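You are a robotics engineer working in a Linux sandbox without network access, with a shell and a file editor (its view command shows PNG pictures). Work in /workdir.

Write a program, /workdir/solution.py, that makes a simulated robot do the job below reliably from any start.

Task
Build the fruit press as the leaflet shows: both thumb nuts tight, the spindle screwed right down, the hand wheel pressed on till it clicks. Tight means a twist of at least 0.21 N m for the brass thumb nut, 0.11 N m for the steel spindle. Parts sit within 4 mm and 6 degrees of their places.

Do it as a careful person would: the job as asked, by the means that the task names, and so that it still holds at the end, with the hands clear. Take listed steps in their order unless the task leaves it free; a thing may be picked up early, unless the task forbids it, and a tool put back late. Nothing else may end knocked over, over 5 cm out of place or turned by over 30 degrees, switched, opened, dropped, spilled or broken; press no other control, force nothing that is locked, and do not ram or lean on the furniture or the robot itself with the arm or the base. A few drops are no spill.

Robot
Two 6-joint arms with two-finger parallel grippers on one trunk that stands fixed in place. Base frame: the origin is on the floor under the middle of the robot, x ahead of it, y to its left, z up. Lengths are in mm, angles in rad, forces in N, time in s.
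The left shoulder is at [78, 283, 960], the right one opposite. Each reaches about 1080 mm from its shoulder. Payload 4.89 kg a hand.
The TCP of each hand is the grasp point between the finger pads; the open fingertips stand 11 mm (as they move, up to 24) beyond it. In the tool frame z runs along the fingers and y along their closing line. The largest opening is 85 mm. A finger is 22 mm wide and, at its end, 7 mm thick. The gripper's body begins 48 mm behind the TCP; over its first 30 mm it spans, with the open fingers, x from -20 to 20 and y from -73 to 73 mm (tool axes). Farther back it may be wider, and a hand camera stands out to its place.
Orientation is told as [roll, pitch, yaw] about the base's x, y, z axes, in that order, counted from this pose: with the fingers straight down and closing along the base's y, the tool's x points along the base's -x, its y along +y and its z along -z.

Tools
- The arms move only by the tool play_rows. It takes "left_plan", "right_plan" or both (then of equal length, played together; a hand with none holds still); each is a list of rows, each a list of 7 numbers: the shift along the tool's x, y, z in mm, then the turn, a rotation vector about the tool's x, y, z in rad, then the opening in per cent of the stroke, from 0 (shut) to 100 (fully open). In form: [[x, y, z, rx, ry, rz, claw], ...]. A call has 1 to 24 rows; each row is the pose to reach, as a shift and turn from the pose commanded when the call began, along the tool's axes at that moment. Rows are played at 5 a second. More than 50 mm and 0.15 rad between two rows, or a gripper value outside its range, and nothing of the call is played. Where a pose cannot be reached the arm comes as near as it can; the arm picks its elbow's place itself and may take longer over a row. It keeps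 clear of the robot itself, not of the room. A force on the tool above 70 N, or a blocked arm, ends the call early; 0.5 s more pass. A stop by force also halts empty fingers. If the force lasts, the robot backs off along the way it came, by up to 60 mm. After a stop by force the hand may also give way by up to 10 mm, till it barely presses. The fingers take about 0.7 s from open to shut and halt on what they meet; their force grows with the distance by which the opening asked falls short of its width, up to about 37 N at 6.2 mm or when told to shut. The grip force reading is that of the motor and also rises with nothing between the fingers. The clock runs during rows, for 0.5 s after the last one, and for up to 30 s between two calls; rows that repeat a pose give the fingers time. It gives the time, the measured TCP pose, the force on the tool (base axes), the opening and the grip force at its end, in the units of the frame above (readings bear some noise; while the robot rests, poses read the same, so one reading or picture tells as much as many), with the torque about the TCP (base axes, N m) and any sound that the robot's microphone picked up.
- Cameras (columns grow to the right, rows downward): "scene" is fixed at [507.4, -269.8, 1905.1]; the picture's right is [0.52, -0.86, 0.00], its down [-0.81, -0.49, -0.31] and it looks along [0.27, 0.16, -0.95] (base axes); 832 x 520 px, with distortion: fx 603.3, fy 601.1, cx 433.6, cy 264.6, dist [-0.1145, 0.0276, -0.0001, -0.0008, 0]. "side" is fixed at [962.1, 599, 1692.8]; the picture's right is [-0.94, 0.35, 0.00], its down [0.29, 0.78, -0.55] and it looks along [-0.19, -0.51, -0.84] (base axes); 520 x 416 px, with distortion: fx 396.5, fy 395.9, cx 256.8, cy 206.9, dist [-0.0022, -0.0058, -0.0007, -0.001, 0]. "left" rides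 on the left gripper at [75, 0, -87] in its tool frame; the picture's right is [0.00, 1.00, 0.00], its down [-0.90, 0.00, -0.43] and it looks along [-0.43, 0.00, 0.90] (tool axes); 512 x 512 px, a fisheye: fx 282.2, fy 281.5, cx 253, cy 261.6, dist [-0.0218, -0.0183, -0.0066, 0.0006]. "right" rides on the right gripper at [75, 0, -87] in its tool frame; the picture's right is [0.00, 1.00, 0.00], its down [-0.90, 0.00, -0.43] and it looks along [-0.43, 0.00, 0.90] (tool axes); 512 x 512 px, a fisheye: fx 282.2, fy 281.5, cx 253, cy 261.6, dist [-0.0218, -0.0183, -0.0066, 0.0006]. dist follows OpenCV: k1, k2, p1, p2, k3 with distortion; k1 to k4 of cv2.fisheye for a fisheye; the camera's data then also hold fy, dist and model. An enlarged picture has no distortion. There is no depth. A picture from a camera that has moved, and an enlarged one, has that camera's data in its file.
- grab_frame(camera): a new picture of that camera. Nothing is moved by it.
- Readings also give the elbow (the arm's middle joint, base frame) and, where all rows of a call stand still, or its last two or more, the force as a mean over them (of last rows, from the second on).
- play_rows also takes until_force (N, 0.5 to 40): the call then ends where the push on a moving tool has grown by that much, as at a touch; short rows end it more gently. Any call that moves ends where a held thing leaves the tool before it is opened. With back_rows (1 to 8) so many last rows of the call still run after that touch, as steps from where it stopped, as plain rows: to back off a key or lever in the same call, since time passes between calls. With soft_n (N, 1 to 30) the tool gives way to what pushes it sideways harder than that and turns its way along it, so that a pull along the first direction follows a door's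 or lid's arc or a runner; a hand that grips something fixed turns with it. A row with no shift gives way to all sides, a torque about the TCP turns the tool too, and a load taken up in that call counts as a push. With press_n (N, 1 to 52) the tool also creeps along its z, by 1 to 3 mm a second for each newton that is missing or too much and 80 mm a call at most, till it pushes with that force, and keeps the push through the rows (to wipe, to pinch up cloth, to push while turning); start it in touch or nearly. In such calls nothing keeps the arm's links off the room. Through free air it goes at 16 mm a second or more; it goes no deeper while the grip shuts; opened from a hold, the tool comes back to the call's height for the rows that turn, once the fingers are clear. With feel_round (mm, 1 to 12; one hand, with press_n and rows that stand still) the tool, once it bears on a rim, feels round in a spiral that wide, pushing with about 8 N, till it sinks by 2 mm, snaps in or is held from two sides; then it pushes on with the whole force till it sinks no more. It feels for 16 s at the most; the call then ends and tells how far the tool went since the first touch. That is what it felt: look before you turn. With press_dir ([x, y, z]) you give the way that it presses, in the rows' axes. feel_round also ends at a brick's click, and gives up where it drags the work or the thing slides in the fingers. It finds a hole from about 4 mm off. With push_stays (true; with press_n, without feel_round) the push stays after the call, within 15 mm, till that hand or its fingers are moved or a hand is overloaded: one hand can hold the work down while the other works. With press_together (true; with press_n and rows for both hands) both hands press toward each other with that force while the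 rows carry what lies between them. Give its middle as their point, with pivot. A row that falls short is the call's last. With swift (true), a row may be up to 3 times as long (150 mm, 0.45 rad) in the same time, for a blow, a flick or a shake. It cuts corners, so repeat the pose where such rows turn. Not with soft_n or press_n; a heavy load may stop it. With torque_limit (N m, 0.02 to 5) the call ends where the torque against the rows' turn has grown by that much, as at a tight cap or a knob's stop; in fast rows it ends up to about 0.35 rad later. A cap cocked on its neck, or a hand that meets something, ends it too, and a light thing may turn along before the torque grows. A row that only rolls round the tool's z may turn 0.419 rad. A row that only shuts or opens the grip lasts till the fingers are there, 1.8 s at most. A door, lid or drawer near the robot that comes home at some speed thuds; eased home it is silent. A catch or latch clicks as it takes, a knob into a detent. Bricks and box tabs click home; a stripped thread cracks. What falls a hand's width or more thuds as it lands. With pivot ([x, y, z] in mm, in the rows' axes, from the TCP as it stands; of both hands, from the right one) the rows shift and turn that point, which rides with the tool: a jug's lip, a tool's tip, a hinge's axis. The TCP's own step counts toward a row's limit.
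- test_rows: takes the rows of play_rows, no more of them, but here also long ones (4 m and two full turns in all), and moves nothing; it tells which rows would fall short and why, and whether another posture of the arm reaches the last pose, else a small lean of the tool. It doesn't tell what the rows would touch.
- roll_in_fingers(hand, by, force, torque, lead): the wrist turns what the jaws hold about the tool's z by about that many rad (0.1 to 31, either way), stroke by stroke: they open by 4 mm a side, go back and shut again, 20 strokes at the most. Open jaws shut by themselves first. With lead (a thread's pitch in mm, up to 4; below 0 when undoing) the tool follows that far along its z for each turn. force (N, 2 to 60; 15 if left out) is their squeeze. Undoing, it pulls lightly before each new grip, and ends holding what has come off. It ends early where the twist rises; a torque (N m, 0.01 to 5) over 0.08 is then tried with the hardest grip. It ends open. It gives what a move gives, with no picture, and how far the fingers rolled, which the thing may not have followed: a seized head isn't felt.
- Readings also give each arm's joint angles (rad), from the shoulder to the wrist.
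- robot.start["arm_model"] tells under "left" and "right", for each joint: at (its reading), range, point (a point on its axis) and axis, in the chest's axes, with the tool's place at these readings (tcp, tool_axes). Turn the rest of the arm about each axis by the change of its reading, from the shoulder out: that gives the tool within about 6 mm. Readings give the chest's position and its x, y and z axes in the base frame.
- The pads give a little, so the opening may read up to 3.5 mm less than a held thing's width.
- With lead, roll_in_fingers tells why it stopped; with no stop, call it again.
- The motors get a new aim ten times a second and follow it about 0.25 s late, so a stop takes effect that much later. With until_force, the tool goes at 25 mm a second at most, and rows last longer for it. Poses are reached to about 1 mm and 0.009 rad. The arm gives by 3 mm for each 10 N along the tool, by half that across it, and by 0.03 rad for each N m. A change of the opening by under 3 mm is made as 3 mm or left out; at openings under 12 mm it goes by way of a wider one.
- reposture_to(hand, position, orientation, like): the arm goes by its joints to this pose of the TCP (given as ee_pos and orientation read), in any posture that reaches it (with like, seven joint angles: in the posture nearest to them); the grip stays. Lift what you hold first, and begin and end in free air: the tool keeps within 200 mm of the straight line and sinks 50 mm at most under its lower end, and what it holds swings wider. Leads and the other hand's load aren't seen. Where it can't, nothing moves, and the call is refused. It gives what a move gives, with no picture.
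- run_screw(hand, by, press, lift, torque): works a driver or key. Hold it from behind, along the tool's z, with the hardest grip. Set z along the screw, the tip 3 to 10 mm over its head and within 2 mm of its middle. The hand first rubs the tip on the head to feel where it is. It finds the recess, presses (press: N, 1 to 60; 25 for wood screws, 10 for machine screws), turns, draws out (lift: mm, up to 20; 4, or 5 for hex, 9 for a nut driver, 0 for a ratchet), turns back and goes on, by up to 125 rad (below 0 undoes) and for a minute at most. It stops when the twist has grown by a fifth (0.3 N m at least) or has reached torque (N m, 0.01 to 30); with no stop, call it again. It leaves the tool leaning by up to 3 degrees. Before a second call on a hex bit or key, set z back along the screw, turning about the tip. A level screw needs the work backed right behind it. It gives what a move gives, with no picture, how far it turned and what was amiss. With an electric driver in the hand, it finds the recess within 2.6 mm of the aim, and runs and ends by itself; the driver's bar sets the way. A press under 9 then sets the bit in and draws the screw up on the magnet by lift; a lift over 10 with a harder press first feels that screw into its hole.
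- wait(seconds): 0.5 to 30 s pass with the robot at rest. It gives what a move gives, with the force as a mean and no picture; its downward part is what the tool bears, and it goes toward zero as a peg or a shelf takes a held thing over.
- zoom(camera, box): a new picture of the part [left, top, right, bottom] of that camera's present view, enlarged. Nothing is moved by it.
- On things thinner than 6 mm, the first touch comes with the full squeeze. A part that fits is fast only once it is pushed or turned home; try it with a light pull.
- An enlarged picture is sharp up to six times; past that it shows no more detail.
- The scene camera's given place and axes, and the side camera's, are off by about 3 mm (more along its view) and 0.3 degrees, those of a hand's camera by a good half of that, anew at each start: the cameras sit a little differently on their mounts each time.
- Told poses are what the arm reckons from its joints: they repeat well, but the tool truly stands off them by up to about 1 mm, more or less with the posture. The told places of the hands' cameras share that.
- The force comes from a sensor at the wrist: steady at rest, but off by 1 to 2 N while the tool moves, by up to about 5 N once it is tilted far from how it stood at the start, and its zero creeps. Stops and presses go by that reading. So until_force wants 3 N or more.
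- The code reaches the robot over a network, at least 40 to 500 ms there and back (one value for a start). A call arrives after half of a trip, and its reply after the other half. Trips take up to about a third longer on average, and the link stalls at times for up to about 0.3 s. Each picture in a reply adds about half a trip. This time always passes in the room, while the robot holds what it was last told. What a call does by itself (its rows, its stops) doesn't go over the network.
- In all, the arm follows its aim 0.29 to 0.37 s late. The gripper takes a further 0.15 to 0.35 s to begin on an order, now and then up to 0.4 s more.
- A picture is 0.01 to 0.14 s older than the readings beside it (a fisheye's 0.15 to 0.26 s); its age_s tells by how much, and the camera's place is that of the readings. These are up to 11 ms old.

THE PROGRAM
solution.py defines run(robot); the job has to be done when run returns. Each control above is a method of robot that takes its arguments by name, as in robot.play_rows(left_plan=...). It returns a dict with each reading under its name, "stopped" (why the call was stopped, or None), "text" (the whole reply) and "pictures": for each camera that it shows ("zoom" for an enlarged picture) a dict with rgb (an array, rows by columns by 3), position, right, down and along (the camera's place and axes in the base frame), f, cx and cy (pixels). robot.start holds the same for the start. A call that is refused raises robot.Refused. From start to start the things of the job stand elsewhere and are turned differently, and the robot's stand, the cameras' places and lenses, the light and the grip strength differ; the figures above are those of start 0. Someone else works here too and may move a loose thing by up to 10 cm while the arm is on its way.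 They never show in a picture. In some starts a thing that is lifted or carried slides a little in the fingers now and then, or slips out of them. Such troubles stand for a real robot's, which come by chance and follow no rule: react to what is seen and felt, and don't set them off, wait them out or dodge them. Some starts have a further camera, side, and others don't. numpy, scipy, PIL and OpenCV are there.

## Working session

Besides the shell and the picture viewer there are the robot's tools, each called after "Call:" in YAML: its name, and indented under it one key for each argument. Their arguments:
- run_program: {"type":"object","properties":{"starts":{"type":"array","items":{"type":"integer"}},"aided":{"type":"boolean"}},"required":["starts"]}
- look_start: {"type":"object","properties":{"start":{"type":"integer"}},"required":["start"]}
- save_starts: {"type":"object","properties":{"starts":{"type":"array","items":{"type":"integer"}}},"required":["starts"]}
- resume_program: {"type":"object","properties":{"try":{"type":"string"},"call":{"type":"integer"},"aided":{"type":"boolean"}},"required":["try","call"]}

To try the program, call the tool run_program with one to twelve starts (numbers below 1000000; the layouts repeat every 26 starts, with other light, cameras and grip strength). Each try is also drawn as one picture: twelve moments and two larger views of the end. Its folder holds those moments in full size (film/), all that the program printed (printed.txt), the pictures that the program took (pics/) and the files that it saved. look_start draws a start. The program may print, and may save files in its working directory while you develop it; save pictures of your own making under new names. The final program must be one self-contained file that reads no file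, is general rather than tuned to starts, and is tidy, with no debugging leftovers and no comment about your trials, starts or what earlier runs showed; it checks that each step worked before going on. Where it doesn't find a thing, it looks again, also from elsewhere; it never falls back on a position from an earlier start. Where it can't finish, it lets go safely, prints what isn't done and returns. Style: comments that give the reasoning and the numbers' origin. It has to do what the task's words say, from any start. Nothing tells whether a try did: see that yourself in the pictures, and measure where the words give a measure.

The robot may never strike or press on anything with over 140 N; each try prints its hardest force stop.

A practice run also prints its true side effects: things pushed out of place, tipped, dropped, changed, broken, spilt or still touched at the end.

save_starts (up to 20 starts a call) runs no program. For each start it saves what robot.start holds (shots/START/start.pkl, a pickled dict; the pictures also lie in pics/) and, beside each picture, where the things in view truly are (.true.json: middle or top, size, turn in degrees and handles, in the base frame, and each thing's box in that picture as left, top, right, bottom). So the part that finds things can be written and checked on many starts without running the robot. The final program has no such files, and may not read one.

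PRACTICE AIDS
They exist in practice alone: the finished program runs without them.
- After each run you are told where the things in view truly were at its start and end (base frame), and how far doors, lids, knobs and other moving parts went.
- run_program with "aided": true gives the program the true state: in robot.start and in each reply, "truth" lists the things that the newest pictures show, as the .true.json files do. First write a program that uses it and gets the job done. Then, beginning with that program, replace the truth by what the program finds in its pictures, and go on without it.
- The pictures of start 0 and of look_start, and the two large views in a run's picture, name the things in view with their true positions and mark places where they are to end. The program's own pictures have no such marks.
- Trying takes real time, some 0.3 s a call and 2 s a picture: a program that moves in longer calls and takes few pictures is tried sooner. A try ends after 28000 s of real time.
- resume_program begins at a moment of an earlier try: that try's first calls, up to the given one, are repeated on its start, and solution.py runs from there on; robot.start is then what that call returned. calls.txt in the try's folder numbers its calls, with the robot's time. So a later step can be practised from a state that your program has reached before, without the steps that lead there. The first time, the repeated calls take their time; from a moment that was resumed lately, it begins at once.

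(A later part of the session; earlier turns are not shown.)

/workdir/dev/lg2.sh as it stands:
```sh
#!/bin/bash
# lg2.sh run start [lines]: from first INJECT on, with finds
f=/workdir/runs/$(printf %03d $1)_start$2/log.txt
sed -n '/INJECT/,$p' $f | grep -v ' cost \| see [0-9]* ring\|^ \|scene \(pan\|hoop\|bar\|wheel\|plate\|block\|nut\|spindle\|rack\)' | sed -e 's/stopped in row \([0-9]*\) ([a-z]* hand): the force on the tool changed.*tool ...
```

```bash
cd /workdir && cat > dev/lg3.sh <<'E'
#!/bin/bash
dev/lg2.sh $1 $2 | grep -v 'scene stave\|find rack\|lost \[\]\|lowered' | awk '/find stave/{f=$0;next} /see .* stave/{ if (f!="" && substr(f,1,4)!=substr($0,1,4)) print f; f=""} {print}' | sed -e 's/ d \[[^]]*\]//' -e 's/TROUBLE the/!!/' -e 's/ stave / /' | sed -n "${3:-1,\$}p"
E
chmod +x dev/lg3.sh; for s in 130 131 132; do echo == $s; dev/lg3.sh 27 $s | awk '/INJECT|!!|TROUBLE|#.* find|PLAN|gripped|see/' | cut -c1-100 | head -64; done
```

```text
== 130
#86 INJECT 6
#88 !! slipped out of the fingers
#101 see 32 0.25 [732,108,761,-22,-1.3,0.9] ERR[-3,-25,8] TILT10
#103 see 33 0.40 [759,93,761,-22,-5.6,4.3] ERR[20,-41,8] TILT10
#106 see 34 0.31 [712,98,763,55,56,77] ERR[-29,-53,1] TILT90
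#106 !! does not lie where it seemed to
#116 see 50 0.23 [732,108,761,-22,-0.6,4.2] ERR[-3,-25,9] TILT10
#118 see 51 0.42 [733,91,759,-22,6.2,3.6] ERR[4,-42,6] TILT10
#121 see 52 0.34 [724,85,750,-64,63,81] ERR[-14,-20,-39] TILT10
#121 !! does not lie where it seemed to
#131 see 68 0.24 [732,108,761,-23,-1.3,0.1] ERR[-3,-24,8] TILT10
#133 see 69 0.42 [759,93,761,-23,-5.6,4.2] ERR[20,-40,8] TILT10
#136 see 70 0.37 [749,147,759,15,-0.7,18] ERR[17,-18,8] TILT10
#136 !! does not lie where it seemed to
#146 see 86 0.24 [732,108,761,-24,-0.6,3.9] ERR[-3,-25,8] TILT10
#148 see 87 0.38 [759,93,761,-22,-5.5,4.5] ERR[20,-40,8] TILT10
#151 see 88 0.43 [756,149,760,17,-8.2,17] ERR[18,-18,8] TILT10
#151 PLAN left 0.26 8
#154 see 89 0.54 [845,146,748,0.1,0,-0.2] ERR[0,-4,-1] TILT5
#157 gripped 8.10 [0.1,-1.3,1.7]
#161 see 90 0.89 [840,-39,807,0.2,0.4,-84] 
#168 see 92 0.88 [840,-38,779,0.1,0.1,-85] 
#170 see 93 0.52 [726,112,782,-25,-7.5,2.3] ERR[-14,-19,28] TILT10
#170 PLAN left 0.26 8
#172 see 94 0.41 [845,117,748,-0.1,0,0.6] ERR[0,7,0] TILT8
#175 gripped 8.10 [-0.1,-1,3.4]
#179 see 95 0.85 [822,-4.8,807,0,0,-39] 
#186 see 97 0.89 [822,-3.8,779,0,0,-40] 
#188 see 98 0.33 [739,110,760,-10,-0.7,-2.1] ERR[4,-32,10] TILT9
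#190 see 99 0.46 [725,206,763,71,3.7,5.1] ERR[-5,9,-19] TILT9
#190 PLAN left 0.79 8
#192 see 100 0.54 [740,152,748,0,0,4.4] ERR[5,0,-2] TILT9
#195 gripped 8.10 [-0.1,-1.3,3.6]
#199 see 101 0.76 [784,6.4,811,-0.1,0.9,4.6] ERR[5,1,2] TILT10
#206 see 103 0.74 [786,6.9,807,-0.1,-0.1,4.5] ERR[5,0,2] TILT11
#243 see 105 0.66 [785,8.5,776,-0.1,-0.6,6] ERR[5,1,-6] TILT9
#245 see 106 0.52 [799,179,765,-60,-68,72] ERR[15,-17,-25]
#245 PLAN left 0.00 8
#247 see 107 0.79 [738,194,748,0.1,0,4.3] 
#250 gripped 8.10 [0,-0.5,1.7]
#251 INJECT 5
#253 !! slipped out of the fingers
#265 see 129 0.49 [727,163,744,4.8,-125,-125] ERR[-11,-25,-51]
#265 PLAN left -0.26 8
#267 see 130 0.81 [735,236,748,0.1,0,4.3] 
#270 gripped 8.10 [-0.8,-0.3,0.6]
#275 see 131 0.89 [754,-9.5,805,0.7,0.2,-130] 
#282 see 133 0.86 [752,-9.6,779,0.4,0.1,-130] 
#285 see 134 0.41 [726,193,761,-12,-1.7,-1.4] ERR[-64,20,31] TILT90
#287 see 135 0.45 [732,256,757,-7.7,-0.2,4.4] ERR[-57,79,27] TILT90
#287 PLAN left 0.00 8
#289 see 136 0.09 [727,269,757,-7.7,-0.6,10] ERR[-63,91,27] TILT90
#289 !! does not show where it should be
#301 see 156 0.16 [882,0.7,774,77,-11,-16] ERR[28,-4,-42]
#303 see 157 0.15 [847,33,790,67,25,-2.2] ERR[23,29,-21]
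#306 see 158 0.11 [884,-80,740,0,0,78] ERR[58,-6,-38]
#306 !! does not lie where it seemed to
#319 see 178 0.15 [891,-25,773,68,-24,-27] ERR[25,-23,-38]
#321 see 179 0.14 [875,-104,768,6.8,-106,-137] ERR[29,-19,-46]
#324 see 180 0.11 [884,-80,740,0,0,78] ERR[58,-6,-38]
#324 !! does not lie where it seemed to
#337 see 200 0.14 [883,-1.4,775,79,-12,-16] ERR[28,-7,-42]
#339 see 201 0.12 [860,45,764,72,2,3.4] ERR[40,5,-47]
#342 see 202 0.08 [901,-31,765,40,-77,-106] ERR[42,-1,-47]
== 131
#41 INJECT 5
#43 !! slipped out of the fingers
#58 see 20 0.70 [909,9.9,744,89,14,14]  TILT90
#58 PLAN right -0.26 30
#61 see 21 0.82 [754,175,748,-0.1,-0.6,167] 
#64 gripped 30.00 [0.4,0.2,0.5]
#69 see 22 0.87 [808,-185,807,0.6,0.2,1.8] 
#76 see 24 0.92 [808,-187,779,0,-0.1,1.2] 
#78 see 25 0.72 [939,-79,742,-88,-16,12]  TILT90
#78 PLAN right 0.00 8
#80 see 26 0.85 [744,134,748,0.1,0,-12] 
#83 gripped 8.00 [0.7,0.3,0.7]
#88 see 27 0.84 [844,-171,808,0,0.2,46] 
#95 see 29 0.86 [843,-171,779,-0.1,0,46] 
#97 see 30 0.72 [939,-80,742,-88,-16,13]  TILT90
#97 PLAN right 0.52 8
#99 see 31 0.86 [905,82,748,0,0,18] 
#102 gripped 8.00 [0.5,-0.5,0.2]
#106 see 32 0.87 [858,-136,807,0,-0.2,91] 
#113 see 34 0.89 [858,-136,779,-0.1,-0.2,91] 
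#116 see 35 0.70 [908,10,744,89,14,14]  TILT90
#116 PLAN left 0.26 8
#120 see 36 0.76 [891,123,748,0,0,18] 
#123 gripped 8.00 [0.2,-1,1.5]
#124 INJECT 4
#126 !! slipped out of the fingers
#141 see 55 0.70 [909,9.5,744,89,14,14]  TILT90
#141 PLAN left 0.26 8
#145 see 56 0.83 [878,162,748,0,0,18] 
#148 gripped 8.00 [0.4,-0.6,1.2]
#152 see 57 0.74 [842,-100,805,-0.1,-0.1,-43] 
#159 see 59 0.75 [841,-101,779,0,0.2,-44] 
#165 see 60 0.69 [940,-80,741,-88,-16,13]  TILT90
#165 PLAN left 0.79 8
#169 see 61 0.81 [736,92,748,0,0,-12] 
#172 gripped 8.00 [-0.8,1.1,3.4]
#176 see 62 0.87 [801,-86,807,0.1,2.5,1.2] 
#183 see 64 0.88 [809,-87,806,-0.1,0,1.4] ERR[3,1,-1] TILT3
#190 see 66 0.82 [805,-87,779,0,-0.2,1.2] 
#196 see 67 0.73 [940,-80,742,-88,-16,13]  TILT90
#196 PLAN right 0.00 8
#198 see 68 0.82 [726,52,748,0.1,0,-12] 
#201 gripped 8.00 [0.2,-0.1,-0.2]
#205 see 69 0.79 [770,-102,807,0,0.2,46] 
#212 see 71 0.88 [771,-102,779,0,0,46] 
#215 see 72 0.71 [909,10,744,89,14,14]  TILT90
#215 PLAN left 0.26 8
#219 see 73 0.78 [890,123,748,0,0,18] 
#222 gripped 8.00 [0.4,-0.8,1.7]
#227 see 74 0.91 [758,-137,807,0.1,0.3,-88] 
#234 see 76 0.89 [757,-136,807,0.2,-0.3,-88] 
#241 see 78 0.90 [756,-137,779,0,0.1,-88] 
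#247 see 79 0.71 [940,-79,742,-88,-16,13]  TILT90
#247 PLAN aside left -1.26 30 [918,40,748,0,0,18]
#253 see 80 0.63 [939,-82,742,21,-117,-118]  TILT90
#256 gripped 0.00 [0.1,-0.3,1.6]
#256 !! fingers shut to 0 mm on the stave
#271 see 101 0.70 [914,10,744,89,12,12]  TILT90
#271 PLAN aside left -1.05 30 [918,40,748,0,0,18]
#277 see 102 0.94 [940,-79,744,16,-118,-118]  TILT90
#280 gripped 0.00 [0.1,-0.2,1.7]
#280 !! fingers shut to 0 mm on the stave
#295 see 123 0.70 [942,-79,741,-88,-14,11]  TILT90
#295 PLAN aside left 1.26 30 [918,40,748,0,0,18]
== 132
#43 INJECT 5
#45 !! slipped out of the fingers
#61 see 20 0.46 [878,133,759,-26,-3.4,14] ERR[7,7,2] TILT34
#61 PLAN left -0.26 30
#63 see 21 0.87 [849,205,748,-0.3,0,14] 
#66 gripped 30.00 [0.5,-0.1,0.1]
#70 see 22 0.87 [806,-108,807,0.1,0,-6.6] 
#77 see 24 0.94 [805,-107,779,-0.2,-0.1,-7.1] 
#79 see 25 0.43 [857,162,754,-9,-0.2,14] ERR[-1,0,6] TILT8
#79 PLAN right 0.26 8
#83 see 26 0.80 [751,159,748,-0.1,0,21] 
#86 gripped 8.00 [-0.5,-0.6,0.8]
#90 see 27 0.88 [842,-97,806,-0.7,0.2,38] 
#97 see 29 0.85 [841,-98,779,-0.1,0.1,38] 
#101 see 30 0.46 [833,197,774,-15,119,-119] ERR[-12,-18,-20] TILT8
#101 PLAN right 0.52 8
#105 see 31 0.48 [856,172,748,-2,-0.3,14] ERR[-1,4,0] TILT8
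#108 gripped 8.40 [-0.6,-2,1.6]
#112 see 32 0.70 [862,-65,806,-1.2,-0.8,83]  TILT2
#119 see 34 0.81 [860,-64,779,0,-0.2,82] 
#123 see 35 0.66 [860,128,764,-25,14,10] ERR[-2,1,4] TILT31
#123 PLAN left 0.26 8
#125 see 36 0.71 [837,251,748,-0.1,0,13] 
#128 gripped 8.00 [0.6,0.2,0.4]
#132 see 37 0.83 [849,-27,806,-0.2,0.1,-51] 
#139 see 39 0.93 [850,-25,779,-0.2,-0.1,-52] 
#141 see 40 0.43 [835,198,762,17,-4.4,14] ERR[-38,35,7] TILT32
#141 PLAN left 0.79 8
#143 see 41 0.84 [737,199,748,-0.1,0,21] 
#146 gripped 8.00 [1.1,-0.2,-0.7]
#150 see 42 0.90 [816,-7.5,806,0,0.2,-6.9] 
#157 see 44 0.89 [816,-8.1,779,-0.1,-0.1,-6.9] 
#159 see 45 0.57 [836,251,761,4.9,0.1,20] ERR[-35,99,7] TILT32
#159 PLAN left 0.00 8
#161 see 46 0.14 [835,252,761,4.9,0.4,27] ERR[-35,100,7] TILT32
#161 !! does not show where it should be
#174 see 66 0.11 [802,-147,740,0,0,-9.3] ERR[-1,-40,-38]
#176 see 67 0.13 [823,-168,763,38,-78,-107] ERR[-16,-34,-48]
#179 see 68 0.28 [801,-190,763,24,-90,-124] ERR[-25,-45,-48]
#179 !! does not lie where it seemed to
#193 see 87 0.15 [758,-128,768,58,49,69] ERR[-1,-29,-42]
#195 see 88 0.14 [790,-156,772,21,-78,-121] ERR[-38,-15,-32]
#198 see 89 0.11 [807,-169,758,-109,25,108] ERR[-38,-38,-67]
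#198 !! does not lie where it seemed to
#212 see 108 0.17 [788,-146,744,68,69,69] ERR[-5,-49,-82]
#214 see 109 0.14 [792,-163,767,33,-84,-128] ERR[-38,-20,-41]
#217 see 110 0.28 [802,-190,763,24,-90,-124] ERR[-25,-45,-48]
#217 !! does not lie where it seemed to
#231 see 129 0.22 [782,-156,750,-11,87,8.9] ERR[25,-39,-74]
#233 see 130 0.11 [792,-161,767,33,-83,-127] ERR[-38,-19,-42]
#236 see 131 0.42 [860,-74,772,78,-44,-49] ERR[16,9,-51]
#236 !! does not lie where it seemed to
#250 see 150 0.29 [786,-157,750,-12,87,8.4] ERR[28,-40,-74]
#252 see 151 0.15 [792,-158,766,24,-75,-125] ERR[-37,-18,-38]
#255 see 152 0.27 [799,-188,763,24,-90,-124] ERR[-26,-43,-48]
#255 !! does not lie where it seemed to
#269 see 171 0.16 [788,-146,744,68,69,69] ERR[-5,-49,-82]
#271 see 172 0.14 [791,-158,767,21,-76,-122] ERR[-38,-18,-37]
#274 see 173 0.39 [859,-72,777,81,-44,-48] ERR[15,10,-48]
#274 !! does not lie where it seemed to
#288 see 192 0.15 [800,-148,740,0,0,-10] ERR[-3,-41,-38]
#290 see 193 0.15 [824,-168,763,38,-77,-107] ERR[-15,-34,-48]
#293 see 194 0.11 [810,-174,763,33,-82,-113] ERR[-25,-35,-48]
#293 !! does not lie where it seemed to
```

```bash
cd /workdir && for f in runs/0{16,18,19,20,24,25,27}*/log.txt; do awk -v f=$f '/PLAN/{p=$3" "$4; n=$1} /gripped/{g=$1} /TROUBLE/{ if ($0 ~ /left the tool/) {match($0,/row [0-9]+/); print f, p, g, $1, substr($0,RSTART,RLENGTH)}}' $f; done | sed -e 's/runs.//' -e 's/.log.txt//'; grep -n '^16[0-9]\|^17[0-9]' runs/025_start58/calls.txt | cut -c1-150 | head -14
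```

```text
016_start4 spindle right #413 #415 row 6
019_start32 spindle right #331 #332 row 6
020_start26 spindle right #307 #308 row 7
020_start27 stave right #149 #151 row 4
020_start27 wheel right #493 #495 row 6
020_start27 wheel right #514 #516 row 4
020_start36 ring right #40 #42 row 12
020_start44 hoop right #203 #205 row 4
020_start44 wheel right #390 #392 row 4
020_start61 hoop right #275 #277 row 5
024_start58 aside spindle #301 #303 row 5
024_start59 stave right #94 #96 row 4
024_start59 nut right #303 #304 row 5
025_start58 stave right #168 #170 row 10
025_start87 wheel right #399 #401 row 5
160:160 413.7 s play_rows
161:161 415.3 s play_rows
162:162 417.8 s play_rows
163:163 418.0 s zoom
164:164 425.2 s play_rows
165:165 425.4 s zoom
166:166 428.4 s play_rows
167:167 430.7 s play_rows
168:168 432.6 s play_rows
169:169 434.8 s play_rows
170:170 437.8 s play_rows
171:171 439.6 s play_rows
172:172 442.0 s play_rows
173:173 443.5 s play_rows
```

```bash
cd /workdir && for s in 133 139 140; do echo == $s; dev/lg3.sh 27 $s | awk '/!!|TROUBLE|INJECT|aside|gripped 0/{print p2; print p1; print; p1=p2=""; next} {p2=p1; p1=$0}' | grep . | cut -c1-90 | head -30; done; echo; sed -n '1,/INJECT/p' runs/027_start133/log.txt | grep -v find | cut -c1-150 | head -24
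```

```text
== 133
#141 INJECT 5
#143 !! slipped out of the fingers
#243 see 86 0.81 [752,277,748,0,0,0.4] 
#246 gripped 8.20 [-1.2,-0.4,-0.2]
#247 INJECT 5
#249 !! slipped out of the fingers
#283 PLAN left 0.26 30
#287 see 116 0.56 [748,172,764,2.7,-118,-131] ERR[0,8,4] TILT90
#290 gripped 0.00 [-0.1,-4,-1.3]
#290 !! fingers shut to 0 mm on the stave
#307 PLAN left 0.52 30
#311 see 142 0.54 [748,170,764,2.7,-119,-131] ERR[0,5,4] TILT90
#314 gripped 0.00 [-0.1,-3.2,-1.2]
#314 !! fingers shut to 0 mm on the stave
#331 PLAN left -0.52 30
#334 see 166 0.23 [749,168,764,4.9,-117,-130] ERR[-1,4,4] TILT90
#334 !! does not show where it should be
#349 PLAN left 0.79 30
#353 see 190 0.61 [748,167,764,3.4,-118,-131] ERR[0,3,4] TILT90
#356 gripped 0.00 [-0.1,-2.6,0.3]
#356 !! fingers shut to 0 mm on the stave
#373 PLAN left -0.79 30
#376 see 214 0.56 [747,177,764,2.5,-119,-131] ERR[0,13,4] TILT90
#379 gripped 0.00 [-0.4,-2.7,0.3]
#379 !! fingers shut to 0 mm on the stave
#396 PLAN left 0.26 30
#400 see 238 0.56 [748,174,763,1.7,-116,-133] ERR[0,9,4] TILT90
#403 gripped 0.00 [0.2,-4.2,-0.6]
#403 !! fingers shut to 0 mm on the stave
#420 PLAN left 0.52 30
== 139
#97 INJECT 4
#99 !! slipped out of the fingers
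#115 PLAN left 0.26 8
#117 see 37 0.46 [900,175,760,0.4,0,-7.9] ERR[-10,4,13]
#120 gripped 0.00 [-0.5,0,0.1]
#120 !! fingers shut to 0 mm on the stave
#153 PLAN left 0.79 8
#155 see 61 0.36 [918,172,760,0.3,0,-8.6] ERR[8,1,13]
#155 !! does not show where it should be
#170 see 81 0.46 [918,171,760,0,-0.5,168] ERR[8,0,13]
#173 gripped 7.90 [-1.7,1.4,0.2]
#174 INJECT 6
#176 !! slipped out of the fingers
#213 see 106 0.80 [760,249,748,0.2,0,5.9] ERR[0,3,0]
#216 gripped 7.90 [0.5,-0.2,-0.2]
#217 INJECT 4
#219 !! slipped out of the fingers
#252 see 132 0.77 [752,-30,779,0.1,0,44] 
#255 see 133 0.84 [898,38,744,81,45,45]  TILT90
#255 PLAN aside left -1.26 30 [755,291,748,0,0,6.1]
#257 see 134 0.74 [979,-12,744,51,-91,-91]  TILT90
#260 gripped 0.00 [-0.6,0.6,-0.4]
#260 !! fingers shut to 0 mm on the stave
#277 see 157 0.84 [898,38,744,81,45,45]  TILT90
#277 PLAN aside left -1.26 30 [755,291,748,0,0,6.1]
#279 see 158 0.76 [979,-11,744,51,-91,-91]  TILT90
#282 gripped 0.00 [-0.2,0.5,0.1]
#282 !! fingers shut to 0 mm on the stave
#299 see 181 0.85 [898,38,744,81,45,45]  TILT90
#299 PLAN aside left -1.26 30 [755,291,748,0,0,6.1]
== 140
#56 INJECT 4
#59 !! slipped out of the fingers
#91 see 27 0.81 [913,281,748,-0.1,0,-9.6] 
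#94 gripped 8.00 [0,0.3,-0.2]
#95 INJECT 4
#98 !! slipped out of the fingers
#194 see 66 0.82 [800,196,748,-0.1,0,-0.9] 
#197 gripped 8.00 [0.2,0.3,0.4]
#198 INJECT 5
#200 !! slipped out of the fingers
#214 see 97 0.38 [798,114,763,0.1,105,145] ERR[-1,4,-17]
#217 see 98 0.39 [785,157,755,-24,-6.3,-4.1] ERR[-19,21,4]
#217 !! does not lie where it seemed to
#229 see 120 0.37 [798,114,763,0.1,105,145] ERR[-1,4,-17]
#232 see 121 0.38 [779,136,760,2.9,0,-1] ERR[-20,-22,12]
#232 !! does not lie where it seemed to
#244 see 143 0.37 [798,114,763,0.1,105,145] ERR[-1,4,-17]
#247 see 144 0.40 [779,136,760,2.7,0,-1] ERR[-21,-22,12]
#247 !! does not lie where it seemed to
#275 PLAN left 0.79 30
#278 see 171 0.43 [814,185,792,0.6,145,105] ERR[-92,-54,-19] TILT9
#281 gripped 0.00 [0.7,-0.1,-2.2]
#281 !! fingers shut to 0 mm on the stave
#296 see 204 0.42 [845,299,763,72,-1.6,-2.2] ERR[-64,-30,-19] TILT9
#299 see 205 0.52 [822,202,755,-68,69,68] ERR[-83,-34,-42] TILT9
#299 TROUBLE no hand can get at the stave
#309 see 227 0.38 [819,210,744,1.1,126,126] ERR[-87,-26,-53] TILT9
#311 see 228 0.50 [897,197,762,2.2,39,159] ERR[-5,-65,7] TILT9
#311 PLAN aside left 0.00 30 [798,155,748,0,0,-0.8]
#314 see 229 0.27 [901,194,762,1.1,40,162] ERR[-3,-68,7] TILT9

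#15 spindle in block 0.18
#17 see 1 pan 0.79 [795.1, -10.2, 739.9, -0.0, -0.0, -90.3] d [3.9, -5.0, -0.1, 0.0, 0.0, -0.5] 
#17 PULL 1.52 None
#17 cost 1.10
#17 PLAN ring right 0.00 18
#20 see 2 ring 0.73 [845.3, -259.2, 739.8, 0.0, 0.0, -6.2] d [0.8, 1.4, -0.2, 0.0, 0.0, -0.1] 
#23 gripped 21.40 [-0.2, 0.3, 0.8]
#23 TROUBLE the fingers shut to 21 mm on the ring
#37 scene pan 0.71 [795.1, -10.2, 740.0, 0.0, 0.0, -89.8]
#37 scene rack 0.89 [929.7, 242.2, 740.0, 0.0, 0.0, 15.2]
#37 scene rack 0.74 [753.3, 259.2, 740.0, 0.0, 0.0, 0.4]
#37 scene hoop 0.79 [871.4, -461.2, 740.0, 0.0, 0.0, -0.0]
#37 scene bar 0.79 [646.1, 271.2, 740.0, 0.0, 0.0, 104.8]
#37 scene wheel 0.89 [738.8, -418.0, 740.0, 0.0, 0.0, 0.0]
#37 scene plate 0.71 [623.2, -219.0, 740.0, 0.0, 0.0, 0.0]
#37 scene block 0.88 [723.8, -286.5, 740.0, 0.0, 0.0, -0.2]
#37 scene nut 0.78 [620.3, -147.7, 740.0, 0.0, 0.0, 0.0]
#37 scene nut 0.71 [650.9, -348.2, 740.0, 0.0, 0.0, 0.0]
#37 scene spindle 0.45 [693.2, -166.4, 752.9, 16.7, 88.9, -16.7]
#37 scene ring 0.07 [845.6, -260.4, 740.0, 0.0, 0.0, -6.1]
#37 lost []
#39 see 15 pan 0.78 [795.3, -10.1, 740.4, -0.0, -0.0, -90.3] d [0.3, 0.1, 0.4, 0.0, 0.0, -0.0] 
#39 PULL 1.55 ([[-45.0, -30.0]], ['ring'], 'left', 19)
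#39 cost 1.20
```

```bash
cd /workdir && wc -l src/*.py && ls dev && ls
```

```text
    87 src/10_base.py
   362 src/20_shapes.py
   308 src/30_vision.py
   223 src/40_arm.py
   301 src/50_bench.py
   192 src/60_plan.py
   300 src/70_hands.py
   398 src/80_job.py
  2171 total
build.py
collect.py
dbg.py
dr.py
ed.py
fit0.py
geo.py
lg.sh
lg2.sh
lg3.sh
lib.py
mont.py
res.py
slides.py
sp.py
surveyonly.py
t1.py
t10.py
t11.py
t12.py
t13.py
t14.py
t15.py
t16.py
t17.py
t18.py
t19.py
t2.py
t20.py
t21.py
t22.py
t23.py
t24.py
t25.py
t26.py
t27.py
t3.py
t30.py
t31.py
t32.py
t33.py
t34.py
t35.py
t36.py
t37.py
t38.py
t39.py
t4.py
t40.py
t41.py
t42.py
t43.py
t44.py
t45.py
t46.py
t5.py
t6.py
t7.py
t8.py
t9.py
vm.py
x0.py
x1.py
x2.py
x3.py
x4.py
x5.py
x6.py
x7.py
dbg
dev
pics
runs
shots
solution.py
src
src_v1
src_v2
src_v3
src_v4
start0
```

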